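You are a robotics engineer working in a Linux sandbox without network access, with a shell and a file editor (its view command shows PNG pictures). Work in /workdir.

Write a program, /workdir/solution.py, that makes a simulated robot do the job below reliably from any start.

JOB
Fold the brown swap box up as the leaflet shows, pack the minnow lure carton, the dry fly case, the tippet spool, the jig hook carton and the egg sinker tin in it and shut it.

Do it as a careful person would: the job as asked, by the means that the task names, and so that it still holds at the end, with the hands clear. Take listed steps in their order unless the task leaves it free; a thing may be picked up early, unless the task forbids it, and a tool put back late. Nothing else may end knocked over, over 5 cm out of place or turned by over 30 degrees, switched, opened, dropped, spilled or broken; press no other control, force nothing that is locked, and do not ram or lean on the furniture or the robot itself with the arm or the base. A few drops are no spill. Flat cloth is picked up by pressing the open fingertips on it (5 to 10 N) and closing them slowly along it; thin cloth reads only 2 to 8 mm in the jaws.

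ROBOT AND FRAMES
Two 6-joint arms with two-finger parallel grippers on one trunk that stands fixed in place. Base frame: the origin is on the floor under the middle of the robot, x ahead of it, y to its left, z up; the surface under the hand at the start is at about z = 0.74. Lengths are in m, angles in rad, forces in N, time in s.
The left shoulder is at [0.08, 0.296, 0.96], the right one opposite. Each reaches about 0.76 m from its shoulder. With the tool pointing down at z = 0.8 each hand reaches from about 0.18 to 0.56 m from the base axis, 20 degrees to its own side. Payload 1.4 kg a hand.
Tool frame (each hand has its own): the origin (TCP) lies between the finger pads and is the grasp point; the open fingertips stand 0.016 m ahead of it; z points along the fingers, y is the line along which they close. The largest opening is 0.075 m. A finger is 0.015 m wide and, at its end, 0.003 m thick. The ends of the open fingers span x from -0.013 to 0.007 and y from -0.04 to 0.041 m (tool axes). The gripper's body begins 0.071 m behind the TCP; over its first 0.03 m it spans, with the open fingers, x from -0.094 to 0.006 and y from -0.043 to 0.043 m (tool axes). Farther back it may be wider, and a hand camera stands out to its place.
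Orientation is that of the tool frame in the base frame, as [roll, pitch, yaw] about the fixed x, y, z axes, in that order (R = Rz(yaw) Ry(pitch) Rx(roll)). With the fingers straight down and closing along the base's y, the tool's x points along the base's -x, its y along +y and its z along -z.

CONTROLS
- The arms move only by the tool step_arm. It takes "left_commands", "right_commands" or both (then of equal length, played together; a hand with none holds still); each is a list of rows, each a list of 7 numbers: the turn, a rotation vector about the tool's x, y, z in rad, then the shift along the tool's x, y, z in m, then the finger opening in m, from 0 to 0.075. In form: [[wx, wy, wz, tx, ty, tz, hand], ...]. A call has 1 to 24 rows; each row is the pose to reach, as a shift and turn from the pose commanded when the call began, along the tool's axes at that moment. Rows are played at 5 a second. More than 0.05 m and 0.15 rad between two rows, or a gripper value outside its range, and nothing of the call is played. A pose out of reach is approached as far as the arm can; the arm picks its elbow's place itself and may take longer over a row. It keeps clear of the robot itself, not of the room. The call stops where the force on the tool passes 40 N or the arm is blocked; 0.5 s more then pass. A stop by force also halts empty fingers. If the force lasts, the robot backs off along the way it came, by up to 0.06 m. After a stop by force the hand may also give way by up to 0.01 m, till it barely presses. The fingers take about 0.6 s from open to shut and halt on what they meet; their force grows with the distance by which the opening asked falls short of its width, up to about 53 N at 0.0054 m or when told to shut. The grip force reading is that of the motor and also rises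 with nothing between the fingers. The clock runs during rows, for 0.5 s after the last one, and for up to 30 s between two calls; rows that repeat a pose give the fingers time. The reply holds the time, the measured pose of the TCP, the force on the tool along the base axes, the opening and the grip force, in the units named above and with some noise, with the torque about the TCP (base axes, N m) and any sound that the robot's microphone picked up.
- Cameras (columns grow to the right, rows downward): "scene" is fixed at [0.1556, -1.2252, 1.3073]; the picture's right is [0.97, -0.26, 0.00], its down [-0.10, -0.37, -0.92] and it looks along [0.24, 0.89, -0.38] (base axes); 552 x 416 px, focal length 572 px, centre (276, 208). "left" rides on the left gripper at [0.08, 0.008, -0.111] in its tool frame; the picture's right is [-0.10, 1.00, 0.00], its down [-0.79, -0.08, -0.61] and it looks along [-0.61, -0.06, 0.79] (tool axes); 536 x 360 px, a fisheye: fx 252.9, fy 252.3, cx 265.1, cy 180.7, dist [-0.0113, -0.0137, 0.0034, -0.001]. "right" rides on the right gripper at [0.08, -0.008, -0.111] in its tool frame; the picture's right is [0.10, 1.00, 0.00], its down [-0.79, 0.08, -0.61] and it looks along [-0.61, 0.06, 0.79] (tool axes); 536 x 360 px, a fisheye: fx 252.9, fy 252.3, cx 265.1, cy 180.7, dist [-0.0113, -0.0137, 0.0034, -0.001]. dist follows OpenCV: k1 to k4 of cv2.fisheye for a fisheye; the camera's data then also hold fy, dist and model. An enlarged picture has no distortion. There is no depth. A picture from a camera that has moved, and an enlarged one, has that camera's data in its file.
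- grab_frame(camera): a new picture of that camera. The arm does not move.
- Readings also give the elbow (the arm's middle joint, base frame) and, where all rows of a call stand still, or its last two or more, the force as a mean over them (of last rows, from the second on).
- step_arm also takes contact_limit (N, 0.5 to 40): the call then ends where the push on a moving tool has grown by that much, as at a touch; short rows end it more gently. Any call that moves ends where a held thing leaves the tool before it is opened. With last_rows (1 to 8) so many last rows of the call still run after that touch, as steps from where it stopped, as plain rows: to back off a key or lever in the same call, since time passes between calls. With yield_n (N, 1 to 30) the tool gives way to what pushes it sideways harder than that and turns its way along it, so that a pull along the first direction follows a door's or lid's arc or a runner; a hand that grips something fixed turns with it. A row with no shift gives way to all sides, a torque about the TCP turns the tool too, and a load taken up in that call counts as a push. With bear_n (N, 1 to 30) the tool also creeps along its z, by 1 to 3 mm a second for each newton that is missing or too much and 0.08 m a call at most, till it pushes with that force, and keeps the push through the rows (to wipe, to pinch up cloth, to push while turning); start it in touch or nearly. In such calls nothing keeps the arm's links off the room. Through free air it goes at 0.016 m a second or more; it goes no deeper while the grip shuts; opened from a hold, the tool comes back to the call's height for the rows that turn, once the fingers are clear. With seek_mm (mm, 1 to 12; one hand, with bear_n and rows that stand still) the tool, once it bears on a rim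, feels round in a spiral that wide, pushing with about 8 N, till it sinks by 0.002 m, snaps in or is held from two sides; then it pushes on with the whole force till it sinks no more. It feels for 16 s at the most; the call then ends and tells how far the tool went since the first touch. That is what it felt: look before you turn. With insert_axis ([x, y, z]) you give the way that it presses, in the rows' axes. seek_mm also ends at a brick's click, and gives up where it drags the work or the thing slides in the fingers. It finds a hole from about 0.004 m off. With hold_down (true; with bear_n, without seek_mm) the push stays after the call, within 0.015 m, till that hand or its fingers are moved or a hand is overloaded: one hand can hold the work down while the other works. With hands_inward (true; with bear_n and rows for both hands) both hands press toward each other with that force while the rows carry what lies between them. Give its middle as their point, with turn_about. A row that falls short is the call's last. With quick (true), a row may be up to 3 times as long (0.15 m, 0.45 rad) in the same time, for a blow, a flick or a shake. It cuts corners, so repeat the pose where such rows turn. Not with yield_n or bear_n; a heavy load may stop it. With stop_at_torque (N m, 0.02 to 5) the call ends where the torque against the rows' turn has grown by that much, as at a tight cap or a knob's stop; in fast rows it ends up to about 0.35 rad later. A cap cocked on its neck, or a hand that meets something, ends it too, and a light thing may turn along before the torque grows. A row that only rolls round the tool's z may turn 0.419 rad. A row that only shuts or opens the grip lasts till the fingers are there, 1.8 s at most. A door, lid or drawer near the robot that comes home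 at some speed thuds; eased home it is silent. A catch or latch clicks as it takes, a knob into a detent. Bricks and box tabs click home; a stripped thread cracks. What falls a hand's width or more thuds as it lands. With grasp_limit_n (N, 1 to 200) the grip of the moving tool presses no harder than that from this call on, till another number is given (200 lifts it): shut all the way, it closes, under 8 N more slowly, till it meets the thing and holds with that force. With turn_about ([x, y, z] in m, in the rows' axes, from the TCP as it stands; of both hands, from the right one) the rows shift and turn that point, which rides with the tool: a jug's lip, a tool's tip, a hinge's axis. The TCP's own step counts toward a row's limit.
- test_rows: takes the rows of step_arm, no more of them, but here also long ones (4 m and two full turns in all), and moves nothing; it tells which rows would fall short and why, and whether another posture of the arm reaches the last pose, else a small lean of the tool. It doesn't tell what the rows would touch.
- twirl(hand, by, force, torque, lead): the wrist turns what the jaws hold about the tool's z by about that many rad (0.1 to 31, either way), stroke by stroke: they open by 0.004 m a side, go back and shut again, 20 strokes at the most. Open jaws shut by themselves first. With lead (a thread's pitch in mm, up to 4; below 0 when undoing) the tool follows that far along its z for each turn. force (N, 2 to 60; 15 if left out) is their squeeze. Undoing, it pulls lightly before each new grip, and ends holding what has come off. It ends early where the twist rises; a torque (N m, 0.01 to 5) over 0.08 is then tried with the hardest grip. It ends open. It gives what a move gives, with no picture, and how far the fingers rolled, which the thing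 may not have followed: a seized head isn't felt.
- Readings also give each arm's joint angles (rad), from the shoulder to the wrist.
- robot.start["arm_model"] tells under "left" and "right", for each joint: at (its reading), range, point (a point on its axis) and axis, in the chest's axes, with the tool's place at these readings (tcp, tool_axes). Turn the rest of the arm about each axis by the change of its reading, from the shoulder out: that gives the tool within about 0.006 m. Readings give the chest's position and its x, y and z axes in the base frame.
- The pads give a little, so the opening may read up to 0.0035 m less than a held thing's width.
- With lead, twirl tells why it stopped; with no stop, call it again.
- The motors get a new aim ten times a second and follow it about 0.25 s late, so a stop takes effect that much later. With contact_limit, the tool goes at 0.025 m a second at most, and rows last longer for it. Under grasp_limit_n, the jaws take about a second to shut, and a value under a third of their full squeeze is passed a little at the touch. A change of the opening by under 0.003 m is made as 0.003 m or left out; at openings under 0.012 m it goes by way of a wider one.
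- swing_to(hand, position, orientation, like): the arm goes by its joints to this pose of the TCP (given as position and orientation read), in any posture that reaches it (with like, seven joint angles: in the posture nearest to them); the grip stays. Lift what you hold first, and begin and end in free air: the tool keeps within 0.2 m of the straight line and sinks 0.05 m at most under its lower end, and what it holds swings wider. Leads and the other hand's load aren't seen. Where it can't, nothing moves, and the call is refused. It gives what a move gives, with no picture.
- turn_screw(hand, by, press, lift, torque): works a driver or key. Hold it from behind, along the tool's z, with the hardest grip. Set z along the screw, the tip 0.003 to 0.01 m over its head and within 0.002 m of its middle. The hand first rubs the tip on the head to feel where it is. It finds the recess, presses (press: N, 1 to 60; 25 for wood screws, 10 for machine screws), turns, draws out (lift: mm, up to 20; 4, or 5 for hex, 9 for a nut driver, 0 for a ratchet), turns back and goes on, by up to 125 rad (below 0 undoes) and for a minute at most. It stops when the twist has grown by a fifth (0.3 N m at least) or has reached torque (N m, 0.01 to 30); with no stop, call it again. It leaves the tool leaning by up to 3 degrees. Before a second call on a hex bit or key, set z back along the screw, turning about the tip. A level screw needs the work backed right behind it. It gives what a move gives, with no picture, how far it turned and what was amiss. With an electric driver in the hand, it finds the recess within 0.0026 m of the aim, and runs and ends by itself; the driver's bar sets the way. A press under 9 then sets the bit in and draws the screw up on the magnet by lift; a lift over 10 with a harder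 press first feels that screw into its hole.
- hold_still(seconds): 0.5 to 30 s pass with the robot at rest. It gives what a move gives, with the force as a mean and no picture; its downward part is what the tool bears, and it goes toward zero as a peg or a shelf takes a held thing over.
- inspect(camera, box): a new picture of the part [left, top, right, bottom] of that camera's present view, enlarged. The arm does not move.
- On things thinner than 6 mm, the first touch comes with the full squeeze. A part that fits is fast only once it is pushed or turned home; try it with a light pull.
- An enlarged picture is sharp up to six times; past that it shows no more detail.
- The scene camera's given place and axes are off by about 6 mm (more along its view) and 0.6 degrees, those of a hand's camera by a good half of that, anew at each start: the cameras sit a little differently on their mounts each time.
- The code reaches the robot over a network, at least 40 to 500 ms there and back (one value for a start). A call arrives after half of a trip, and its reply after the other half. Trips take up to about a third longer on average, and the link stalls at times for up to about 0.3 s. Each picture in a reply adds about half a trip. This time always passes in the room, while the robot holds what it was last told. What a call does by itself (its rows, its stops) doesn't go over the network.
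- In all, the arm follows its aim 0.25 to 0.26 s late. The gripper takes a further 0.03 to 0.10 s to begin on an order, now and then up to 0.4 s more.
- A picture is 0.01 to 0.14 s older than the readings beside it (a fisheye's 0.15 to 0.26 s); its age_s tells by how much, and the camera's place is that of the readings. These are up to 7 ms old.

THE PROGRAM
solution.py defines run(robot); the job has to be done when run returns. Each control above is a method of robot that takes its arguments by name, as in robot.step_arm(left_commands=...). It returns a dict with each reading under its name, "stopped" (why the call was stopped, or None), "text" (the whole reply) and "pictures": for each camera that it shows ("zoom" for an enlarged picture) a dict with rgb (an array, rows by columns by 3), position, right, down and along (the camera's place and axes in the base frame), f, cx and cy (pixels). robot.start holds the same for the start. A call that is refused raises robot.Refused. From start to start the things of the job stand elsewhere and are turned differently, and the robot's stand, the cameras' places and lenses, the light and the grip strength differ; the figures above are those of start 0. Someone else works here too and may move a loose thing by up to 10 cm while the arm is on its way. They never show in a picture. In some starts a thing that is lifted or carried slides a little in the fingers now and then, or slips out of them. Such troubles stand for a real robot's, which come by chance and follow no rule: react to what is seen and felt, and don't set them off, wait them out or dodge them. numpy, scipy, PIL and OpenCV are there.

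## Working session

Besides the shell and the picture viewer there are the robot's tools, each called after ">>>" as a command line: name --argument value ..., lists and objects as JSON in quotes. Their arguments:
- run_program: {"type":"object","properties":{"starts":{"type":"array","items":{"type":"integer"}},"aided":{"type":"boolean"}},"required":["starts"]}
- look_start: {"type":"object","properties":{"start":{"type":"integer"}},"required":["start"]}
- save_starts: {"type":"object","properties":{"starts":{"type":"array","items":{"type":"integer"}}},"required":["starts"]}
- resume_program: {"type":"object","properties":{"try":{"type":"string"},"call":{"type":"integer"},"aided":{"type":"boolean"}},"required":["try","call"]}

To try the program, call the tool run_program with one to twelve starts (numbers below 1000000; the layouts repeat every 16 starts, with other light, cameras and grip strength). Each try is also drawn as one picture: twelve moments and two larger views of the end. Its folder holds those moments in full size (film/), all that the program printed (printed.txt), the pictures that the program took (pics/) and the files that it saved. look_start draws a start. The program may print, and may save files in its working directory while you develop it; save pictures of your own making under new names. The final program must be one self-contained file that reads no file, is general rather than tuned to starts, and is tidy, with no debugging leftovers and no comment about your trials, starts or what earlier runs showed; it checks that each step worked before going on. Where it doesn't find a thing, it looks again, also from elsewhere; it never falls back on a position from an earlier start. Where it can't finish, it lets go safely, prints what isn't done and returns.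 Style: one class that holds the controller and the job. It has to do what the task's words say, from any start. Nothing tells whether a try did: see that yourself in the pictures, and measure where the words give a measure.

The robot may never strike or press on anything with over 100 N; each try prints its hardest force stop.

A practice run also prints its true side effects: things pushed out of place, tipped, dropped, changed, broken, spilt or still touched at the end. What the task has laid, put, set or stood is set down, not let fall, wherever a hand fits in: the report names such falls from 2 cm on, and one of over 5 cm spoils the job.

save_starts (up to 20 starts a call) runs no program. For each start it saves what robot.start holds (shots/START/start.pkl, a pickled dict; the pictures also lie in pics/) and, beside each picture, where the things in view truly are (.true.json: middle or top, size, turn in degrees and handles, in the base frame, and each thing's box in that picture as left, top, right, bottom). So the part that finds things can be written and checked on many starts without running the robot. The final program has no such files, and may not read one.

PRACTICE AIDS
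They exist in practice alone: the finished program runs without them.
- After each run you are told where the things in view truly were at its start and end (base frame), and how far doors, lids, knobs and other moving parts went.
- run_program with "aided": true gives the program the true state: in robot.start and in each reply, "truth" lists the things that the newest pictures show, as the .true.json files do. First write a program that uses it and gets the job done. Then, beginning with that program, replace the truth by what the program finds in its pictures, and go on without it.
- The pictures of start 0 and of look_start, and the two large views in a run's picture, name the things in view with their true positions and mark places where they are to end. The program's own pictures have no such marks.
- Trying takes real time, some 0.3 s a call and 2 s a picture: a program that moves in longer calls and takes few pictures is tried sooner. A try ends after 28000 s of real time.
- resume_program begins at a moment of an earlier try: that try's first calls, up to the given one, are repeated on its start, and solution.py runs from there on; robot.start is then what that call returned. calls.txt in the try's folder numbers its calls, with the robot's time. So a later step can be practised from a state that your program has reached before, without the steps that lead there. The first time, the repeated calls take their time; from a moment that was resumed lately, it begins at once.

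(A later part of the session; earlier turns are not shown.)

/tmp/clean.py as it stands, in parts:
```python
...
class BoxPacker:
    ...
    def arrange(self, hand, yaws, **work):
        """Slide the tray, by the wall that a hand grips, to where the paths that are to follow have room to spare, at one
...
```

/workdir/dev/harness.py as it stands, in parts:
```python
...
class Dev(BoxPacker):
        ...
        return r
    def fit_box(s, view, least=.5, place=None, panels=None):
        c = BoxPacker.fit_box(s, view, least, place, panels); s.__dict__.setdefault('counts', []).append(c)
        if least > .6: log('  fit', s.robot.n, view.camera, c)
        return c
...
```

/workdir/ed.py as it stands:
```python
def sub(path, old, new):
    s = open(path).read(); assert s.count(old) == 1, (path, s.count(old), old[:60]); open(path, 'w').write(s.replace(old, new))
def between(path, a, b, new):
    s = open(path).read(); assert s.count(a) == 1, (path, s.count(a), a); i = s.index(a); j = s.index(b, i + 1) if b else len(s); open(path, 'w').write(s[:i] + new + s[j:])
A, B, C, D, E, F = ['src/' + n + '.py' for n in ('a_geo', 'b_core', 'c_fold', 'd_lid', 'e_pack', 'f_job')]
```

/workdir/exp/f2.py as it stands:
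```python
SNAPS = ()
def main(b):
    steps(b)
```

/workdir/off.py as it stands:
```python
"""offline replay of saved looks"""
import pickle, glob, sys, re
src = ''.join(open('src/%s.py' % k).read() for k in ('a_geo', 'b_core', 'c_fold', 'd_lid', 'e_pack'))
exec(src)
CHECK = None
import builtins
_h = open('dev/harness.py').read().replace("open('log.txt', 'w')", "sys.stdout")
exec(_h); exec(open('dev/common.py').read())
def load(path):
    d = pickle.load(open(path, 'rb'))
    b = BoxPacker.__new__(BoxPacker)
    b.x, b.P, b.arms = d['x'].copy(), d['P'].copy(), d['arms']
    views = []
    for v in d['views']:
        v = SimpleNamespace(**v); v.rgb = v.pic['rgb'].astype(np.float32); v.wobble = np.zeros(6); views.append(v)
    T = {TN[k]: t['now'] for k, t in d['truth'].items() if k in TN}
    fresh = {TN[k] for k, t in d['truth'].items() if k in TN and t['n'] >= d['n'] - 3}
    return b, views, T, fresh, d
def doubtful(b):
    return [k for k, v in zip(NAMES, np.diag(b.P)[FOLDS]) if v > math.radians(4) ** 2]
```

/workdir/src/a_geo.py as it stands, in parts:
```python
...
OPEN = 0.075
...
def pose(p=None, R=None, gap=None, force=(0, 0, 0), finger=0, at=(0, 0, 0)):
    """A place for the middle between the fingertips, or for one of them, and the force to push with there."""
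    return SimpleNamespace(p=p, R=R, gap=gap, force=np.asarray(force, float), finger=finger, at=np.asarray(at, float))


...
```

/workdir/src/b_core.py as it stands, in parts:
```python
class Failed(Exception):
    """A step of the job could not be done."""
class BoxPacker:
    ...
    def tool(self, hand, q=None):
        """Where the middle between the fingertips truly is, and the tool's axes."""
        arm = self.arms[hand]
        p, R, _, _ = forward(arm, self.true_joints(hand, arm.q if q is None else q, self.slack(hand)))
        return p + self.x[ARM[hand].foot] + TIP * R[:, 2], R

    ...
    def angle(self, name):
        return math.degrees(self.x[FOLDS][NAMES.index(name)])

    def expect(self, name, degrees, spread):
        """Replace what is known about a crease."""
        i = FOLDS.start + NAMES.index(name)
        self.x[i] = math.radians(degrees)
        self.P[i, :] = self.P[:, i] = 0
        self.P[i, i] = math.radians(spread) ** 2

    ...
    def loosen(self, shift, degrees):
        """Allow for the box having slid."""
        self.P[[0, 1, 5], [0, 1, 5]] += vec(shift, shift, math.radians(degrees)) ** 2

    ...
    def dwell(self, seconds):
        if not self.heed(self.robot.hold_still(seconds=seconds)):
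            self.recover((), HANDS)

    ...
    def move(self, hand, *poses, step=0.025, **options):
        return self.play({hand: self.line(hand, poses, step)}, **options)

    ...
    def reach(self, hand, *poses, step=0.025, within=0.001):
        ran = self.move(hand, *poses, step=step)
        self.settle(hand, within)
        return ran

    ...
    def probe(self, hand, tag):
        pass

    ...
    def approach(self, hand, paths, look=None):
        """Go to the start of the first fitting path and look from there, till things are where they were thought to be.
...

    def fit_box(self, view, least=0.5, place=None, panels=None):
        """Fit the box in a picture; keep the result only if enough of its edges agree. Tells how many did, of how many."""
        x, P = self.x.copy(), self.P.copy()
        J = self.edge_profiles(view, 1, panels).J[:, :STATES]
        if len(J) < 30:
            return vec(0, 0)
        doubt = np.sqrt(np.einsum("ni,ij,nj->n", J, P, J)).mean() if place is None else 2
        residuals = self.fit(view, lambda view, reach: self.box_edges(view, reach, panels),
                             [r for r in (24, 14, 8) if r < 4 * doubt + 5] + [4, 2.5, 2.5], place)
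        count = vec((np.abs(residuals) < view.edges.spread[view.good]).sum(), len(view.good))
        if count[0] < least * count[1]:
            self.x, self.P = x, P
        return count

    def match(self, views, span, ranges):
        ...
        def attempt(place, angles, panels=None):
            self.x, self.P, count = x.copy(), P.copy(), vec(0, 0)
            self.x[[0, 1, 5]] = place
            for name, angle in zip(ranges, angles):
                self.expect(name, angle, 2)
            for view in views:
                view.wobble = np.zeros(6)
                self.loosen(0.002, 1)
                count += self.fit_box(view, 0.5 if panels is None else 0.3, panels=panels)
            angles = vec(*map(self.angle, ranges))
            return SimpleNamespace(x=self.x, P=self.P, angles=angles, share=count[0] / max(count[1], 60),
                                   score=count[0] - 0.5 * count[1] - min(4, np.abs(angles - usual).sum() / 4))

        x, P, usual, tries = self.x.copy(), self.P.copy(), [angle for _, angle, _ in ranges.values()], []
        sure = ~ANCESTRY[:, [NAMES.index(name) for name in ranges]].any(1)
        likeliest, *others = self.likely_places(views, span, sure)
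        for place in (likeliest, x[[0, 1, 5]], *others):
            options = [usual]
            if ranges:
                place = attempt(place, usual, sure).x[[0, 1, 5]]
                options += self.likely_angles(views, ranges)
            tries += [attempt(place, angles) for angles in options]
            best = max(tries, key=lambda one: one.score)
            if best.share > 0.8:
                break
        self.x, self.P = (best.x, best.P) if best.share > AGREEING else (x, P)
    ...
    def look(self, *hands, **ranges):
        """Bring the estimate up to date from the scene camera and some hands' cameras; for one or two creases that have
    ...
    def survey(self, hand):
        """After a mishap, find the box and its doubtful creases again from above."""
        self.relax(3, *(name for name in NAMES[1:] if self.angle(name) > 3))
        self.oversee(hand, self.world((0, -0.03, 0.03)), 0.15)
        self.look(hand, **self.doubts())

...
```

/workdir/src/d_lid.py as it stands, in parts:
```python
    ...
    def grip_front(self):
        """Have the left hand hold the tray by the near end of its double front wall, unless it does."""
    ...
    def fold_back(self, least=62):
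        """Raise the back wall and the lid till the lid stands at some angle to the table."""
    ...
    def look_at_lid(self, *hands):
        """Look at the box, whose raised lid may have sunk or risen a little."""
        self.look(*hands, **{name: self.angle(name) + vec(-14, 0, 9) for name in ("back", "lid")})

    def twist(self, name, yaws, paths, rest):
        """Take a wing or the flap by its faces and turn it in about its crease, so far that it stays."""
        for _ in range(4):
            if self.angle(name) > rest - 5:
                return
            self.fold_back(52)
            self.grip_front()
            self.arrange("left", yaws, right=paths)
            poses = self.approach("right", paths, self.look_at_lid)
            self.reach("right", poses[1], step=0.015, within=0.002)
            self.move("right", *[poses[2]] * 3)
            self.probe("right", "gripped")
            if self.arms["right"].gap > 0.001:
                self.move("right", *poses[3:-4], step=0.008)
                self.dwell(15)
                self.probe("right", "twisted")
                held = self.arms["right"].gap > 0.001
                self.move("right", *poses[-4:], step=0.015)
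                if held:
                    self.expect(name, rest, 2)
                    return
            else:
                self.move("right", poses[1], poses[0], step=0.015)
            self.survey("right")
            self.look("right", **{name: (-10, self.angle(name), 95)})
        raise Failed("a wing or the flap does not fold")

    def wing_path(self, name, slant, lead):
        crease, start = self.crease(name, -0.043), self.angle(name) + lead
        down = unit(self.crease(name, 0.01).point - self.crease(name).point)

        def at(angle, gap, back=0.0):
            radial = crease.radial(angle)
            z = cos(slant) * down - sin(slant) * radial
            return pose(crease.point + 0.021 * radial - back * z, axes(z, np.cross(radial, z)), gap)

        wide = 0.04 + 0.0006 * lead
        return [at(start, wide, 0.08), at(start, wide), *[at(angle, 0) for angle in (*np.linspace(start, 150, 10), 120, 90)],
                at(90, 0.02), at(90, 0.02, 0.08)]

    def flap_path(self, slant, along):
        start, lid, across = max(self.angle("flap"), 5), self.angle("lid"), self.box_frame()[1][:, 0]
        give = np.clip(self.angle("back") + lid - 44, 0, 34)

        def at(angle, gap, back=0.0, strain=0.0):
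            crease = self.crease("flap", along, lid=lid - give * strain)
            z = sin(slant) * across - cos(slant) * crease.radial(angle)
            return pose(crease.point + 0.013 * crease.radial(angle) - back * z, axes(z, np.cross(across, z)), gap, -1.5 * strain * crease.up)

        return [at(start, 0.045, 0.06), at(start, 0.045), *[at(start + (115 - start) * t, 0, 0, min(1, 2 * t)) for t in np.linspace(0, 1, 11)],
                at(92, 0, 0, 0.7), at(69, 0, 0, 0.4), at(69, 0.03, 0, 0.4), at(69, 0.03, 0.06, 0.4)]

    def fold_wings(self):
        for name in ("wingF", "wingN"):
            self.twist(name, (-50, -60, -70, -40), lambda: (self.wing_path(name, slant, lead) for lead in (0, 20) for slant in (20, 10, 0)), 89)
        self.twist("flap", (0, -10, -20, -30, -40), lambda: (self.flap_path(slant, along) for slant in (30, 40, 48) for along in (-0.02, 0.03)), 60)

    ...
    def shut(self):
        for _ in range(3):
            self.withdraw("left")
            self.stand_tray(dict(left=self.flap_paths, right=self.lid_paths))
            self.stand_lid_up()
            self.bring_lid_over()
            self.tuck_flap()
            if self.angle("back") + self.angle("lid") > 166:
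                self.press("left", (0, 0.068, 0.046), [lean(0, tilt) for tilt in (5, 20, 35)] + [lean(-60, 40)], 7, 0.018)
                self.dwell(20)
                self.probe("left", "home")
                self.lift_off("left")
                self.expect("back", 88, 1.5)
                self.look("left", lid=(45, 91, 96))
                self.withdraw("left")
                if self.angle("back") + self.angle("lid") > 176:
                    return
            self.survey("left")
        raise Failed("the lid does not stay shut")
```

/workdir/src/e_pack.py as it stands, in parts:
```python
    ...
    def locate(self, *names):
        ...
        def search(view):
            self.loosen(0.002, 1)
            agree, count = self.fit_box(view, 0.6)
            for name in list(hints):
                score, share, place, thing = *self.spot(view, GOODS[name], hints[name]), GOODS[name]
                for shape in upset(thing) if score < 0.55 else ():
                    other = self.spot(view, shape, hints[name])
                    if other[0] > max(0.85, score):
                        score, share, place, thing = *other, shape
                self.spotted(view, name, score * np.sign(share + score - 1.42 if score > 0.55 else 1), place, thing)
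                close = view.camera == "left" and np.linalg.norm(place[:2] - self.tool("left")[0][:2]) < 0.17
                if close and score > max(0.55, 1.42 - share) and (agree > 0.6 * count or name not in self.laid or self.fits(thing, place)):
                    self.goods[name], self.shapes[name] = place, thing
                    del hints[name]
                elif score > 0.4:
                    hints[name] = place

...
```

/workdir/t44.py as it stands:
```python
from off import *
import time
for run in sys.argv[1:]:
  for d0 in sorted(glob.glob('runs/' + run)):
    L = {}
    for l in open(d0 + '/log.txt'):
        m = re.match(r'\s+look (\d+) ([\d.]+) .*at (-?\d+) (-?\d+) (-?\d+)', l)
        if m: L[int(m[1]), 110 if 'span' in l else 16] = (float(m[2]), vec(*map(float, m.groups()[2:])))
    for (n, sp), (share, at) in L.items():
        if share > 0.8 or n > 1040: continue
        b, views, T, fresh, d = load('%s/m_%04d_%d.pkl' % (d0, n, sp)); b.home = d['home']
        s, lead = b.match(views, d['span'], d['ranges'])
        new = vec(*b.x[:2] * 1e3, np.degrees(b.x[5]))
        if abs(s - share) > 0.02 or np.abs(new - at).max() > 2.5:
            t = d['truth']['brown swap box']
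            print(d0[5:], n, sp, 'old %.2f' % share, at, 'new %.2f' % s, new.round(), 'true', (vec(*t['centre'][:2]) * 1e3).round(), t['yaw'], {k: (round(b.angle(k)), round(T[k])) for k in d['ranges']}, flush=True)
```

```bash
cd /workdir && grep -n "    def fit(" -A36 src/b_core.py
```

```text
490:    def fit(self, view, measure, schedule, place=None):
491-        """Update the state from one picture; measure(view, reach) gives Jacobian, residuals and their spread.
492-        The search may begin with the box at another place."""
493-        prior = np.r_[self.x, np.zeros(6)]
494-        if place is not None:
495-            self.x[[0, 1, 5]] = place
496-        information = np.zeros((STATES + 6,) * 2)
497-        information[:STATES, :STATES] = np.linalg.inv(self.P)
498-        information[STATES:, STATES:] = np.diag(1 / vec(.002, .002, .002, .0005, .0005, .0005) ** 2)
499-        for reach in schedule:
500-            J, r, spread = measure(view, reach)
501-            state, step = np.r_[self.x, view.wobble], np.zeros(STATES + 6)
502-            for _ in range(6):
503-                w = 1 / (spread ** 2 + (r - J @ step) ** 2 * (spread / max(0.5, reach / 4)) ** 2)
504-                H = information + J.T @ (J * w[:, None])
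505-                step = np.linalg.solve(H, J.T @ (w * r) + information @ (prior - state))
506-            self.x, view.wobble = (state + step)[:STATES], (state + step)[STATES:]
507-        self.P = np.linalg.inv(H)[:STATES, :STATES]
508-        return r - J @ step
509-
510-    def finger_edges(self, view, reach):
511-        p, R = self.mount(view.camera)
512-        points, tangents, outward = finger_outline(view.gap)
513-        uv, n, gain = self.normals(view.pic, (points - p) @ R, tangents @ R, outward @ R)
514-        offset, strength = self.steepest(-view.rgb[..., 0], uv, n, reach, max(0.75, reach / 8))
515-        J = np.zeros((len(uv), STATES + 6))
516-        gain = gain @ R.T
517-        J[:, ARM[view.camera].mount] = np.c_[np.cross(gain, points - p), -gain]
518-        good = strength > 12 / max(1, reach / 6)
519-        return J[good], offset[good], np.full(good.sum(), 1.0)
520-
521-    def placed_panels(self):
522-        """Turn and shift of every panel from the flat blank to the base frame."""
523-        origin, turn = self.box_frame()
524-        frames = panel_frames(self.x[FOLDS]).values()
525-        return np.array([turn @ R for R, _ in frames]), np.array([origin + turn @ t for _, t in frames])
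526-
```

```bash
cd /workdir && cat > /tmp/e.py <<'EOF'
from ed import *
sub(B, """        for place in (likeliest, x[[0, 1, 5]], *others):
            options""", """        for place, coarse in [(likeliest, True), (x[[0, 1, 5]], False)] + [(place, True) for place in others]:
            options""")
sub(B, "0.5 if panels is None else 0.3, panels=panels)", "0.5 if panels is None else 0.3, panels=panels, coarse=coarse)")
sub(B, "def fit_box(self, view, least=0.5, place=None, panels=None):", "def fit_box(self, view, least=0.5, place=None, panels=None, coarse=True):")
sub(B, "if r < 4 * doubt + 5]", "if coarse and r < 4 * doubt + 5]")
sub('dev/harness.py', "def fit_box(s, view, least=.5, place=None, panels=None):", "def fit_box(s, view, least=.5, place=None, panels=None, coarse=True):")
EOF
PYTHONPATH=. python3 /tmp/e.py; grep -n "def fit_box" -A4 dev/harness.py; sed -i 's/BoxPacker.fit_box(s, view, least, place, panels)/BoxPacker.fit_box(s, view, least, place, panels, coarse)/' dev/harness.py; grep -n "BoxPacker.fit_box" dev/harness.py | cut -c1-150
(timeout 570 python3 t44.py '062_start49' '062_start5[0-3]' '062_start5[6-9]' '062_start6*' > /tmp/a.txt &
timeout 570 python3 t44.py '058_*' > /tmp/b.txt; wait); cat /tmp/a.txt /tmp/b.txt
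```

```text
76:    def fit_box(s, view, least=.5, place=None, panels=None, coarse=True):
77-        c = BoxPacker.fit_box(s, view, least, place, panels); s.__dict__.setdefault('counts', []).append(c)
78-        if least > .6: log('  fit', s.robot.n, view.camera, c)
79-        return c
80-    def view(s, camera, pic):
77:        c = BoxPacker.fit_box(s, view, least, place, panels, coarse); s.__dict__.setdefault('counts', []).append(c)
062_start49 541 16 old 0.79 [ 406. -187.  -51.] new 0.83 [ 408. -187.  -50.] true [ 412. -175.] 132.0 {'back': (47, 47), 'lid': (21, 24)}
062_start49 645 16 old 0.71 [ 391. -173.  -11.] new 0.91 [ 392. -173.  -10.] true [ 395. -164.] 172.0 {}
062_start49 675 16 old 0.49 [ 391. -174.  -10.] new 0.93 [ 392. -174.  -10.] true [ 395. -164.] 172.0 {}
062_start49 675 110 old 0.51 [ 391. -174.  -10.] new 0.93 [ 392. -174.  -10.] true [ 395. -164.] 172.0 {}
062_start49 676 16 old 0.64 [ 359. -163.  -11.] new 0.87 [ 392. -173.  -10.] true [ 395. -164.] 172.0 {'back': (42, 38), 'lid': (15, 20)}
062_start49 732 16 old 0.62 [ 360. -164.  -11.] new 0.64 [ 359. -164.  -11.] true [ 399. -166.] 172.0 {}
062_start49 908 16 old 0.70 [ 379. -168.   -9.] new 0.71 [ 389. -173.  -11.] true [ 398. -166.] 172.0 {'back': (45, 38), 'lid': (11, 20)}
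062_start49 992 16 old 0.64 [ 394. -175.  -11.] new 0.90 [ 396. -176.  -10.] true [ 399. -166.] 171.0 {}
062_start49 1013 16 old 0.67 [ 380. -168.   -8.] new 0.72 [ 391. -173.  -11.] true [ 399. -166.] 171.0 {'back': (43, 38), 'lid': (14, 20)}
062_start49 1022 16 old 0.56 [ 398. -177.  -10.] new 0.75 [ 394. -176.  -10.] true [ 399. -166.] 171.0 {}
062_start49 1022 110 old 0.61 [ 377. -173.   -9.] new 0.75 [ 394. -176.  -10.] true [ 399. -166.] 171.0 {}
062_start49 1026 16 old 0.64 [ 382. -173.   -7.] new 0.66 [ 379. -173.   -9.] true [ 399. -166.] 171.0 {}
062_start50 521 16 old 0.78 [398. -68.  -5.] new 0.85 [399. -68.  -5.] true [399. -68.] 175.0 {}
062_start50 719 16 old 0.69 [ 412. -106.   -1.] new 0.81 [ 410. -107.   -1.] true [ 409. -108.] 178.0 {}
062_start51 702 16 old 0.64 [ 392. -205.  -21.] new 0.94 [ 383. -201.  -20.] true [ 392. -202.] 160.0 {'lid': (73, 72), 'flap': (58, 65)}
062_start52 456 16 old 0.73 [419. -87.  -1.] new 0.81 [414. -94.  -1.] true [412. -92.] 179.0 {'back': (47, 45), 'lid': (21, 23)}
062_start52 460 16 old 0.74 [414. -97.  -1.] new 0.77 [414. -93.  -1.] true [412. -92.] 179.0 {'back': (39, 45), 'lid': (31, 24)}
062_start56 513 16 old 0.76 [ 404. -180.  -11.] new 0.89 [ 403. -181.  -11.] true [ 409. -180.] 170.0 {'back': (48, 47), 'lid': (23, 25)}
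062_start58 872 16 old 0.69 [ 403. -185.  -10.] new 0.85 [ 400. -183.   -9.] true [ 401. -171.] 173.0 {'lid': (73, 73), 'flap': (59, 64)}
062_start62 600 16 old 0.80 [ 404. -233.   -1.] new 0.83 [ 404. -233.   -1.] true [ 396. -233.] 179.0 {'back': (0, 0), 'lid': (0, 0)}
062_start62 707 16 old 0.80 [ 409. -234.  -50.] new 0.83 [ 409. -234.  -50.] true [ 399. -236.] 130.0 {'back': (48, 47), 'lid': (23, 28)}
058_start24 515 16 old 0.75 [ 411. -179.  -50.] new 0.84 [ 412. -177.  -50.] true [ 417. -174.] 131.0 {'back': (57, 47), 'lid': (10, 24)}
058_start32 407 16 old 0.77 [ 404. -143.   -1.] new 0.82 [ 403. -142.   -2.] true [ 409. -143.] 178.0 {'back': (42, 0), 'lid': (7, 7)}
058_start32 455 16 old 0.73 [ 410. -111.  -50.] new 0.76 [ 409. -112.  -50.] true [ 416. -112.] 130.0 {'back': (56, 46), 'lid': (11, 24)}
058_start36 466 16 old 0.72 [417. -91.  -1.] new 0.77 [411. -97.  -1.] true [407. -92.] 179.0 {'back': (47, 47), 'lid': (25, 23)}
058_start36 502 16 old 0.68 [414. -89.  -1.] new 0.71 [411. -93.  -0.] true [407. -92.] 180.0 {}
058_start36 582 16 old 0.75 [416. -91.  -2.] new 0.77 [412. -94.  -1.] true [409. -92.] 179.0 {}
058_start41 568 16 old 0.44 [ 410. -203.    0.] new 0.82 [ 410. -205.   -1.] true [ 409. -198.] 179.0 {'back': (47, 47), 'lid': (24, 23)}
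058_start41 568 110 old 0.72 [ 412. -204.   -1.] new 0.82 [ 410. -205.   -1.] true [ 409. -198.] 179.0 {'back': (47, 47), 'lid': (24, 23)}
058_start42 562 16 old 0.80 [ 412. -149.   -1.] new 0.80 [ 409. -151.   -1.] true [ 410. -138.] -179.0 {'back': (46, 46), 'lid': (22, 21)}
058_start43 488 16 old 0.74 [ 414. -144.   -1.] new 0.86 [ 411. -149.   -1.] true [ 417. -149.] 178.0 {'back': (43, 45), 'lid': (27, 24)}
058_start43 492 16 old 0.74 [ 415. -145.   -1.] new 0.84 [ 411. -149.   -1.] true [ 417. -149.] 179.0 {'back': (46, 45), 'lid': (23, 24)}
058_start43 702 16 old 0.73 [ 380. -184.   -9.] new 0.75 [ 380. -183.   -9.] true [ 388. -183.] 170.0 {'back': (34, 37), 'lid': (27, 23)}
058_start43 803 16 old 0.78 [ 381. -183.   -9.] new 0.80 [ 380. -183.   -9.] true [ 388. -183.] 170.0 {'back': (38, 37), 'lid': (22, 23)}
058_start44 468 16 old 0.77 [ 406. -181.  -50.] new 0.79 [ 407. -180.  -50.] true [ 408. -176.] 130.0 {'back': (49, 47), 'lid': (22, 27)}
058_start44 480 16 old 0.51 [ 410. -186.    0.] new 0.86 [ 413. -181.    1.] true [ 415. -177.] -179.0 {'back': (45, 47), 'lid': (27, 25)}
058_start44 480 110 old 0.68 [ 416. -172.   -1.] new 0.85 [ 413. -181.    1.] true [ 415. -177.] -179.0 {'back': (45, 47), 'lid': (27, 25)}
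058_start45 400 16 old 0.69 [ 410. -147.   -3.] new 0.78 [ 408. -144.   -3.] true [ 407. -142.] 178.0 {'back': (42, 0), 'lid': (7, 6)}
058_start45 709 16 old 0.75 [ 406. -100.    1.] new 0.85 [ 404. -107.    1.] true [ 406. -109.] -180.0 {'back': (36, 40), 'lid': (23, 19)}
058_start55 735 16 old 0.78 [ 387. -165.  -10.] new 0.84 [ 385. -167.  -10.] true [ 384. -168.] 170.0 {'back': (87, 86), 'lid': (84, 85)}
058_start55 749 16 old 0.77 [ 385. -170.  -10.] new 0.87 [ 385. -168.  -10.] true [ 384. -168.] 170.0 {'lid': (92, 93)}
058_start55 801 16 old 0.72 [ 384. -163.   -9.] new 0.86 [ 383. -163.   -9.] true [ 382. -163.] 171.0 {'back': (89, 67), 'lid': (92, 57)}
```

```bash
cd /workdir && cat > t45.py <<'EOF'
from off import *
for run in sys.argv[1:]:
  for d0 in sorted(glob.glob('runs/' + run)):
    out = []
    for g in sorted(glob.glob(d0 + '/g_*.pkl')):
        b, views, T, fresh, d = load(g); b.home = d['home']
        if views[0].camera != 'left': continue
        b.loosen(0.002, 1); a, c = b.fit_box(views[0], 0.6)
        if c > 100: out.append('%d:%d' % (100 * a / c, c) + ('@' + g[-8:-4] if a < 0.55 * c else ''))
    print(d0[5:], ' '.join(out), flush=True)
EOF
timeout 570 python3 t45.py '062_*' | cut -c1-900
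```

```text
062_start48 100:105 89:403 77:190 85:269 73:225 77:150 78:396 83:179 84:374 83:142 82:352 89:186 87:116 77:462 78:239 80:153 76:271 78:271
062_start49 100:144 100:158 81:443 73:194 73:335 86:152 74:371 82:162 79:373 62:159 26:427@0687 49:253@0690 58:163 33:453@0716 46:231@0742 19:368@0745 57:412 45:428@0751 34:341@0758 51:254@0761 63:202 40:509@0773 22:154@0776 39:405@0780 46:267@0784 55:381 56:408 43:430@0794 45:554@0801 48:257@0804 62:251 38:565@0816 42:176@0819 37:445@0823 48:273@0827 43:352@0832 45:447@0836 55:451 46:492@0842 40:370@0849 49:273@0852 62:251 42:372@0860 60:380 37:513@0866 47:366@0873 51:271@0876 63:249 47:597@0888 24:166@0891 39:446@0895 46:274@0899 68:369 57:364 75:502 72:473 77:327 70:439 80:279 78:406 71:383 71:418 68:338 68:434 69:421 71:336 70:434 73:425 71:333 73:423 72:423 67:556
062_start50 100:120 100:133 84:432 84:401 80:190 78:121 81:447 63:270 83:424 53:106@0644 85:400 67:261 80:528 73:305 77:172 63:334 62:334
062_start51 100:133 97:120 100:124 78:441 65:141 86:302 85:195 75:184 77:116 85:388 71:232 71:203 71:308 87:187 92:365 77:152 61:304 77:150 71:170 87:427 74:242 76:143 66:259 69:259 75:308
062_start52 100:108 75:411 75:133 69:149 69:408 75:145 67:377 67:130 67:336 77:184 85:104 64:446 71:326 74:277 52:275@0619 49:279@0621
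062_start53 100:109 89:209 85:447 70:244 83:387 88:170 83:205 88:129 92:417 73:250 70:385 74:235 87:141 83:478 74:257 79:119 72:323 83:182 81:171 88:102 79:445 79:445
062_start54 100:105 74:412 63:227 70:377 92:155 60:232 75:147 79:406 72:150 67:207 76:337 68:189 77:143 84:492 95:139 90:302 74:526 52:174@0659 79:337 85:162 72:417 79:345 84:495 56:475 89:303 72:523 56:129 88:341 90:144 73:194 74:212 72:124 80:380 81:380 80:203 71:108 82:443 66:119 59:276 71:357 76:297 84:377 82:377
062_start56 100:141 100:141 100:101 88:453 74:223 83:406 90:234 71:245 73:160 75:310 63:113 80:355 77:166 91:359 75:252 86:103 69:328 90:252 83:161 80:438 84:264 66:152 85:259 86:259 92:354 80:417 79:373 80:264 88:276 82:528
062_start57 100:137 100:180 100:156 90:471 79:156 68:387 81:272 73:128 87:411 79:221 87:436 77:388 81:320 87:179 81:516 69:316 85:411 74:390 86:470 86:378 76:548 85:408 76:398
062_start58 100:131 100:204 100:148 74:405 75:152 59:388 73:189 75:379 71:233 69:153 73:346 59:187 54:110@0759 65:211 68:176 52:274@0794 60:201 60:105 66:207 60:192 62:105 78:462 78:464
062_start61 100:138 100:135 88:425 67:205 73:320 87:216 83:195 85:168 79:140 86:350 76:207 69:256 73:195 90:218 91:359 77:306 87:194 86:197 84:201 77:435 81:244 89:146 74:258 75:258 88:418 77:423 77:348 77:253 80:466 82:533
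062_start62 99:170 84:502 76:164 75:489 63:103 68:210 77:428 56:234 68:173 79:453 67:349 59:185 53:399@0846 77:263 69:510 63:256 73:140 56:332 56:332
```

```bash
cd /workdir && cat > /tmp/e.py <<'EOF'
from ed import *
sub(E, """            agree, count = self.fit_box(view, 0.6)
""", """            agree, count = self.fit_box(view, 0.6)
            if count > 300 and agree < 0.42 * count:
                self.look("left")
""")
between(D, "    def twist(", "    def wing_path(", '''    def twist(self, name, yaws, paths, rest):
        """Take a wing or the flap by its faces and turn it in about its crease, so far that it stays."""
        for _ in range(4):
            if self.angle(name) < rest - 12:
                self.fold_back(52)
                self.grip_front()
                self.arrange("left", yaws, right=paths)
                poses = self.approach("right", paths, self.look_at_lid)
                self.reach("right", poses[1], step=0.015, within=0.002)
                self.move("right", *[poses[2]] * 3)
                self.probe("right", "gripped")
                if self.arms["right"].gap > 0.001 and self.move("right", *poses[3:-5], step=0.008):
                    self.dwell(15)
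                    self.probe("right", "twisted")
                    if self.arms["right"].gap > 0.001:
                        self.expect(name, rest, 2)
                    self.move("right", *poses[-5:], step=0.015)
                else:
                    tip, R = self.tool("right")
                    self.move("right", pose(gap=0.03), pose(tip - 0.07 * R[:, 2]), step=0.015)
                    self.survey("right")
                self.look_at_lid("right")
                self.look("right", **{name: (-10, self.angle(name), 95)})
        if self.angle(name) < rest - 12:
            raise Failed("a wing or the flap does not fold")

''')
sub(D, "at(90, 0.02), at(90, 0.02, 0.08)]", "at(90, 0.02), at(90, 0.02, 0.08), at(90, OPEN, 0.08)]")
sub(D, "at(69, 0.03, 0.06, 0.4)]", "at(69, 0.03, 0.06, 0.4), at(69, OPEN, 0.06, 0.4)]")
sub(D, "for along in (-0.02, 0.03)), 60)", "for along in (-0.02, 0.03)), 62)")
sub(D, """            self.survey("left")
        raise Failed("the lid does not stay shut")""", """            self.survey("left")
            for name in ("wingF", "wingN"):
                self.look("left", **{name: (0, self.angle(name), 95)})
            self.fold_wings()
        raise Failed("the lid does not stay shut")""")
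EOF
PYTHONPATH=. python3 /tmp/e.py; cat dev/common.py | sed -n '/def steps/,$p' | head -50; cat dryall.sh; cat mk.py
```

```text
def steps(b, last='shut', skip=()):
    for k in STEPS[getattr(b, 'done', 0):STEPS.index(last) + 1]:
        log('=====', k)
        if k not in skip and b.persist(getattr(b, k)): return log('GAVE UP')
        b.done = STEPS.index(k) + 1; b.mark(k)

LASTV = [None]
def _shoot(s, hand):
    LASTV[0] = BoxPacker.shoot(s, hand); return LASTV[0]
Dev.shoot = _shoot
def _spotted(s, view, name, score, place, thing):
    view = view or LASTV[0]
    if not hasattr(view, 'saved'):
        view.saved = True
        pickle.dump(dict(views=[{k: v for k, v in view.__dict__.items() if k not in ('rgb', 'edges')}], x=s.x, P=s.P, truth=s.robot.truth, n=s.robot.n, arms=s.arms, home=s.home), open('g_%04d.pkl' % s.robot.n, 'wb'))
    t = s.robot.truth.get(name)
    err = '' if place is None or not t else '%s %.0f' % (((place[:2] - t['centre'][:2]) * 1e3).round(), 0 if GOODS[name].round else (place[2] - t['yaw']) % 180 - 90)
    log('  spot', s.robot.n, view.camera[0], name[:6] + ('' if thing.labelled else ' UPSET %.3f' % thing.height), '%.2f' % score, err, '' if place is None or not s.calibrated else (s.local(vec(*place[:2], 0))[:2] * 1e3).round())
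Dev.spotted = _spotted
#!/bin/sh
for i in ${@:-0 1 2 3 4 5 6 7 8 9 10 11 12 13 14 15}; do echo $i; done | OMP_NUM_THREADS=1 OPENBLAS_NUM_THREADS=1 xargs -P2 -I{} sh -c 'r=$(python3 dry.py {} 2>&1 | tail -1); echo "{}: $r"'
import sys,base64,zlib,glob,pickle
# mk.py exp.py [ckfile]
src=''.join(open(f).read() for f in sorted(glob.glob('src/*.py')))
ck=''
if len(sys.argv)>2:
    raw=open(sys.argv[2],'rb').read(); ck=base64.b85encode(zlib.compress(raw)).decode(); print('resume at call',pickle.loads(raw)['n'])
open('solution.py','w').write(src+'\nCHECK = %r\n'%ck+open('dev/harness.py').read()+open('dev/common.py').read()+open(sys.argv[1]).read())
```

```bash
cd /workdir && cat > /tmp/e.py <<'EOF'
from ed import *
between(D, "    def twist(", "    def wing_path(", '')
between(D, "    def fold_wings(", "    # ------------------------------------------------------------------ shutting", '''    def twist(self, name, rest):
        """Take a wing or the flap by its faces, turn it in so far that it springs back to its rest, and look where it stands."""
        def paths():
            if name == "flap":
                return (self.flap_path(slant, along) for slant in (30, 40, 48) for along in (-0.02, 0.03))
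            return (self.wing_path(name, slant, lead) for lead in (0, 20) for slant in (20, 10, 0))

        self.fold_back(52)
        self.grip_front()
        self.arrange("left", (0, -10, -20, -30, -40) if name == "flap" else (-50, -60, -70, -40), right=paths)
        arm, poses = self.arms["right"], self.approach("right", paths, self.look_at_lid)
        self.reach("right", poses[1], step=0.015, within=0.002)
        self.move("right", *[poses[2]] * 3)
        self.probe("right", "gripped")
        if arm.gap > 0.001 and self.move("right", *poses[3:-5], step=0.008):
            self.dwell(15)
            self.probe("right", "twisted")
            if arm.gap > 0.001:
                self.expect(name, rest, 2)
            self.move("right", *poses[-5:], step=0.015)
        else:
            tip, R = self.tool("right")
            self.move("right", pose(gap=0.03), pose(tip - 0.07 * R[:, 2]), step=0.015)
            self.survey("right")
        self.look_at_lid("right")
        self.look("right", **{name: (-10, self.angle(name), 95)})

    def fold_wings(self):
        for name, rest in (("wingF", 89), ("wingN", 89), ("flap", 62)):
            for _ in range(4):
                if self.angle(name) < rest - 12:
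                    self.twist(name, rest)
            if self.angle(name) < rest - 12:
                raise Failed("a wing or the flap does not fold")

''')
EOF
PYTHONPATH=. python3 /tmp/e.py; cat dry.py | head -60; time sh dryall.sh 0 1 6 9 14 15
```

```text
"""dry run of solution.py on ideal kinematics: dry.py [start]"""
import sys,os,pickle,numpy as np,runpy
from scipy.spatial.transform import Rotation
D='/tmp/dry'+(sys.argv[1] if len(sys.argv)>1 else ''); os.makedirs(D,exist_ok=True); os.system('rm -f %s/*'%D); os.chdir(D)
M=runpy.run_path('/workdir/solution.py')
start=pickle.load(open('/workdir/shots/%s/start.pkl'%(sys.argv[1] if len(sys.argv)>1 else 15),'rb'))
class Fake:
    Refused=RuntimeError
    def __init__(s): s.start=start; s.t=0
    def bind(s,b):
        s.b=b; s.cmd={h:a.sent for h,a in b.arms.items()}; s.q={h:a.q.copy() for h,a in b.arms.items()}; s.g={h:a.gap for h,a in b.arms.items()}
    def reply(s):
        r=dict(text='',stopped=None,time_s=round(s.t,1))
        for h in s.cmd:
            r[h+'_position']=s.cmd[h][0]; r[h+'_orientation']=Rotation.from_matrix(s.cmd[h][1]).as_euler('xyz'); r[h+'_joint angles']=np.insert(s.q[h],2,0)
            r[h+'_finger_gap']=s.g[h]; r[h+'_ft_force']=[0,0,0]; r[h+'_wrist_torque']=[0,0,0]; r[h+'_grip_force']=0
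        return r
    def step_arm(s,**k):
        for h in s.cmd:
            rows=k.get(h+'_commands')
            if not rows: continue
            p0,R0=s.cmd[h]; last=np.zeros(6); s.t+=.2*len(rows)+.7
            for r in rows:
                r=np.array(r); assert np.linalg.norm(r[3:6]-last[3:])<=.05 and np.linalg.norm(M['unrot'](M['rot'](r[:3])@M['rot'](last[:3]).T))<=.15,('row too long',r,last); last=r[:6]
                s.cmd[h]=(p0+R0@r[3:6],R0@M['rot'](r[:3])); s.q[h],_=M['inverse'](s.b.arms[h],*s.cmd[h]); s.g[h]=r[6]
        return s.reply()
    def hold_still(s,**k): return s.reply()
    def grab_frame(s,camera): return dict(text='',pictures={camera:start['pictures'][camera]})
    def inspect(s,camera,box): return dict(text='',pictures={'zoom':start['pictures'][camera]})
f=Fake(); b=M['Dev'](f); f.bind(b); b.dry=True
G=M['main'].__globals__; Dev=M['Dev']
def look(*hands,**creases):
    for k,(lo,a,hi) in creases.items(): b.expect(k,a,1)
import json
TG={t['name']:np.array([*t['centre'][:2],t['yaw']%180-90]) for c in ('scene','left','right') for t in json.load(open('/workdir/shots/%s/pics/000_%s.true.json'%(sys.argv[1],c)))['things'] if t['name'] in G['GOODS']}
def locate(*names):
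    for n in names: b.goods[n]=np.array([*b.world(b.laid[n])[:2],np.degrees(b.x[5])]) if n in b.laid else TG[n].copy()
    return True
b.locate=locate
b.persist=lambda step:step()
b.miss=lambda h:np.zeros(3); b.look=look; b.settle=lambda *a,**k:None; b.mark=lambda n:None; b.probe=lambda *a:None; b.trace=lambda *a:None
b.fit=lambda *a:None if hasattr(b,'found') else Dev.fit(b,*a)
def fb(v,l=.5,p=None,panels=None): return np.array([100,100]) if hasattr(b,'found') else Dev.fit_box(b,v,l)
b.fit_box=fb; b.fit=lambda *a: None if hasattr(b,'found') else Dev.fit(b,*a)
def find(): Dev.find(b); b.found=1; G['log']('home',b.home.round(3))
b.find=find
def lock(R): Dev.lock_front(b,R); b.clicked=True
b.lock_front=lock
note=b.note; held=set()
def note2(r):
    for h,a in b.arms.items():
        if a.wrench.any(): a.q=a.q_aim.copy()
        import inspect
        fn=[f.function for f in inspect.stack()]
        if a.gap==0 and (('grip' in fn or 'twist' in fn) and 'swing' not in fn and abs(b.tool(h)[0][2]-.98)>.02 or h in held): a.gap=.0022 if h=='right' else .009; held.add(h)
        elif a.gap>0: held.discard(h)
        if a.gap==0 and h=='left' and 'transfer' in fn and 'swing' not in fn: a.gap=.04
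        if 'pinch' in fn and h=='right' and a.wrench.any() and a.grip<.047: a.gap=a.grip+.024
b.note=note2
ff=b.first_fit
0: dry ok 456 calls 875 s
1: dry ok 464 calls 908 s
6: dry ok 451 calls 871 s
9: dry ok 518 calls 1026 s
14: dry ok 540 calls 1052 s
15: dry ok 458 calls 884 s
real	1m21.178s
user	2m27.394s
sys	0m3.309s
```

```bash
cd /workdir && python3 mk.py exp/f2.py && time sh dryall.sh; grep -h "arrange -" /tmp/dry*/log.txt | sort | uniq -c | sort -k4 | tail -12
```

```text
0: dry ok 456 calls 876 s
1: dry ok 464 calls 909 s
2: dry ok 503 calls 971 s
3: dry ok 460 calls 898 s
4: dry ok 455 calls 888 s
5: dry ok 457 calls 880 s
6: dry ok 451 calls 872 s
7: dry ok 508 calls 1003 s
8: dry ok 467 calls 908 s
10: dry ok 505 calls 999 s
9: dry ok 518 calls 1027 s
12: dry ok 470 calls 922 s
11: dry ok 460 calls 902 s
13: dry ok 457 calls 884 s
14: dry ok 540 calls 1053 s
15: dry ok 458 calls 884 s
      1   remark arrange -0.002 [  0.385  -0.212 -10.   ]
      1   remark arrange -0.004 [  0.385  -0.161 -10.   ]
      1   remark arrange -0.004 [  0.385  -0.173 -10.   ]
      1   remark arrange -0.004 [  0.385  -0.181 -10.   ]
      1   remark arrange -0.004 [ 0.41  -0.125  0.   ]
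      1   remark arrange -0.008 [  0.36  -0.22 -20.  ]
      1   remark arrange -0.009 [  0.372  -0.213 -10.   ]
real	3m32.854s
user	6m40.235s
sys	0m9.809s
```

```bash
cd /workdir && sed -n '/front wall$/,$p' src/c_fold.py; for d in runs/05[78]_* runs/062_*; do echo -n "$(basename $d | sed 's/_start/\//'):$(grep -c ' squeeze left' $d/log.txt) "; done
```

```text
    # ------------------------------------------------------------------ the front wall

    def on_panel(self, name, point, **angles):
        """Where a point of the flat blank comes to lie, and its panel's normal, if some creases had other angles."""
        R, t = panel_frames([math.radians(angles.get(key, self.angle(key))) for key in NAMES])[name]
        point, R = self.world(R @ point + t, R)
        return point, R[:, 2]

    def grip_side(self):
        self.withdraw("left")
        self.lift_off("right", 0.034)
        self.grip("right", lambda: self.grip_paths([(-0.1015, -0.025, 0.0135)], [lean(90, tilt, 90) for tilt in (36, 30, 20, 10)]), 0.001)
        self.expect("sideN", 90, 1)

    def under_front(self, R, angle, radius, force=0.0, ahead=0.0):
        """The pose in which the shut fingers lift the front wall from outside."""
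        crease = self.crease("front")
        tip = crease.point + radius * crease.radial(angle) - 0.002 * crease.onward(angle) + ahead * crease.out
        return pose(tip, R, 0, force * crease.onward(angle))

    def lifting_paths(self):
        """Ways to get a finger under the front wall and swing it up."""
        span = 0.075 if self.angle("top") + self.angle("inner") < 45 else 0.038
        for pitch in (0, 10, 20, 30):
            R = self.facing(rx(-40) @ ry(-pitch) @ DOWN)
            yield [self.under_front(R, 38, 0.155), self.under_front(R, 19, 0.124), self.under_front(R, 18, span - 0.005),
                   *[self.under_front(R, angle, min(span, np.interp(angle, (18, 60), (0.075, 0.05))), 0.5 + angle / 40) for angle in range(25, 96, 10)],
                   self.under_front(R, 60, 0.06), self.under_front(R, 60, 0.07, ahead=0.05)]

    def raise_front(self):
        """Lift the blank by its near side, get a finger under the front wall and raise it."""
        poses = self.approach("left", self.lifting_paths)
        spot, R = self.aimed("right")
        self.move("left", *poses[:2])
        self.move("right", pose(), pose(spot + 0.04 * UP, rot(self.crease("front").axis * 0.12) @ R), step=0.01)
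        self.move("left", poses[2], step=0.01)
        self.probe("left", "under")
        self.move("right", pose(spot, R), pose(force=-20 * UP), step=0.008)
        self.move("left", *poses[3:-2], step=0.005)
        self.probe("left", "upright")
        self.move("left", *poses[-2:], step=0.012)
        self.relax(2, "top", "inner")
        self.look("left", front=(0, 44, 60))

    def roll_paths(self):
        """Ways to stand the front wall up and turn its upper part over the ears, between the fingers."""
        def over(bend):
            top = np.interp(bend, (0, 20, 105, 150, 180), (0, 10, 95, 97, 80))
            tip, normal = self.on_panel("inner", vec(0, np.interp(bend, (50, 100), (0.157, 0.16)), 0), front=90, top=top, inner=bend - top)
            tilt, ahead = np.interp(bend, (0, 70, 90, 130, 170), (40, 35, 28, 18, 0)), self.box_frame()[1][:, 1]
            gap = np.interp(bend, (15, 60), (0, 1)) * (np.interp(bend, (60, 80), (0.094, 0.083)) - self.local(tip)[1]) / cos(tilt)
            force = np.interp(bend, (0, 30), (2, 6)) * normal if bend < 65 else \
                -np.interp(bend, (100, 120, 150), (6, 7, 3)) * UP - np.interp(bend, (60, 80, 120, 150), (0, 4, 4, 1)) * ahead
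            return pose(tip, self.facing(rx(-tilt) @ ry(-pitch) @ DOWN), gap, force, finger=-1)

        def sprung(angle, back=0.0, force=0.0):
            held, turn = over(bent), rot(crease.axis * math.radians(angle - 90))
            tip = crease.point + turn @ (held.p - back * held.R[:, 2] - crease.point)
            return pose(tip, turn @ held.R, held.gap + 0.012 * (force == 0), force * crease.onward(angle), finger=-1)

        crease, start = self.crease("front"), min(self.angle("front"), 80)
        bent = np.clip(self.angle("top") + self.angle("inner") - 25, 60, 110)
        for pitch in (0, 10, 20, 30, 38):
            R = self.facing(rx(-40) @ ry(-pitch) @ DOWN)
            if self.angle("top") + self.angle("inner") < 55:
                bends, poses = range(0, 141, 10), [self.under_front(R, start, 0.075, ahead=0.045)]
                poses += [self.under_front(R, angle, radius, force) for angle, radius, force in (
                    (start, 0.06, 0), (start / 2 + 45, 0.052, 1.5), (95, 0.05, 2.9), (86, 0.05, 0.5), (86, 0.074, 0.5))]
            else:
                bends, poses = np.maximum(range(0, 141, 10), bent), [sprung(start, 0.06), sprung(start)]
                poses += [sprung(angle, force=5) for angle in np.linspace(start, 90, 4)]
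            yield [*poses, *map(over, bends), *[pose(self.world((0, 0.078, 0.004)), self.facing(rx(tilt) @ ry(-pitch) @ DOWN), 0.01) for tilt in (0, 6)]]

    def roll_front(self):
        poses = self.approach("left", self.roll_paths)
        self.move("left", *poses[:6], step=0.006)
        self.follow("left", poses[6:13])
        self.follow("left", poses[13:-2], limit=14, guided=self.box_frame()[1][:, 1])
        return poses[-2].R

    def lock_front(self, R):
        """Slide the fingers down both walls to the base, squeeze the walls together there and rock the hand,
        which works the inner one down, till its tabs click."""
        across, foot, gap = self.box_frame()[1][:, 0], self.world((0, 0.083, 0.004)), 0.029
        for tilt in (3, 6, 6, 8, 4, 8, 6, 8, 4, 8, 6, 8):
            self.move("left", pose(gap=gap), *[pose(foot, R, gap, -13 * UP, finger=1)] * 3, step=0.008)
            self.probe("left", "down")
            spot = self.world((0, 0.078, 0.004))
            self.move("left", *[pose(spot, R, 0, -8 * UP)] * 4, *[pose(spot, rot(across * math.radians(tilt)) @ R, 0, -8 * UP)] * 3)
            self.probe("left", "squeeze")
            if self.clicked or self.arms["left"].gap < 0.005:
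                break
            gap = 0.018 if self.arms["left"].gap < 0.012 else 0.029
        self.move("left", pose(R=R))
        self.lift_off("left", 0.03)

    def fold_front(self):
        self.clicked = self.clicked and self.angle("front") > 30
        for attempt in range(6):
            if self.clicked:
                break
            if self.arms["right"].gap < 0.001 or not self.arms["right"].wrench.any():
                self.grip_side()
            paths = self.lifting_paths if self.angle("front") < 30 else self.roll_paths
            if self.best_fit("left", paths())[0] < 0 or self.x[0] < self.home[0] - 0.094:
                self.withdraw("left")
                self.arrange("right", YAWS, left=paths)
            if self.angle("sideF") < 79:
                self.square_side("left", "sideF", 0.02)
            if self.angle("front") < 30:
                self.raise_front()
                continue
            self.lock_front(self.roll_front())
            if not self.clicked:
                self.expect("top", 52, 1)
                self.relax(5, "sideF")
                self.look("left", front=(10, 55, 92), inner=(-50, 65, 130))
        if not self.clicked:
            raise Failed("the front wall does not lock")
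        for name, angle in dict(front=90, top=81, inner=98, fearF=90, fearN=90, sideF=89.5, sideN=89.5).items():
            self.expect(name, angle, 0.5)
        self.withdraw("right")
        self.press("left", (0, 0.078, 0.045), [lean(-45, tilt, -80) for tilt in (10, 25, 40)], 22)
        self.lift_off("left")
057/17:2 057/18:3 057/21:2 057/24:3 057/25:3 057/26:2 057/30:13 057/39:3 057/47:2 057/9:2 058/24:3 058/32:2 058/35:2 058/36:3 058/38:2 058/41:2 058/42:2 058/43:2 058/44:2 058/45:3 058/46:3 058/55:2 062/48:2 062/49:2 062/50:2 062/51:2 062/52:4 062/53:3 062/54:2 062/56:2 062/57:3 062/58:2 062/61:2 062/62:18 
```

```bash
cd /workdir && cat > /tmp/e.py <<'EOF'
from ed import *
sub(C, """        for attempt in range(6):
            if self.clicked:""", """        for _ in range(6):
            if self.clicked:""")
EOF
PYTHONPATH=. python3 /tmp/e.py; python3 mk.py exp/f2.py; rm -rf bak/src_063; cp -r src bak/src_063; df -h /workdir | tail -1
```

```text
/dev/vda        252G   16G   66G  19% /
```

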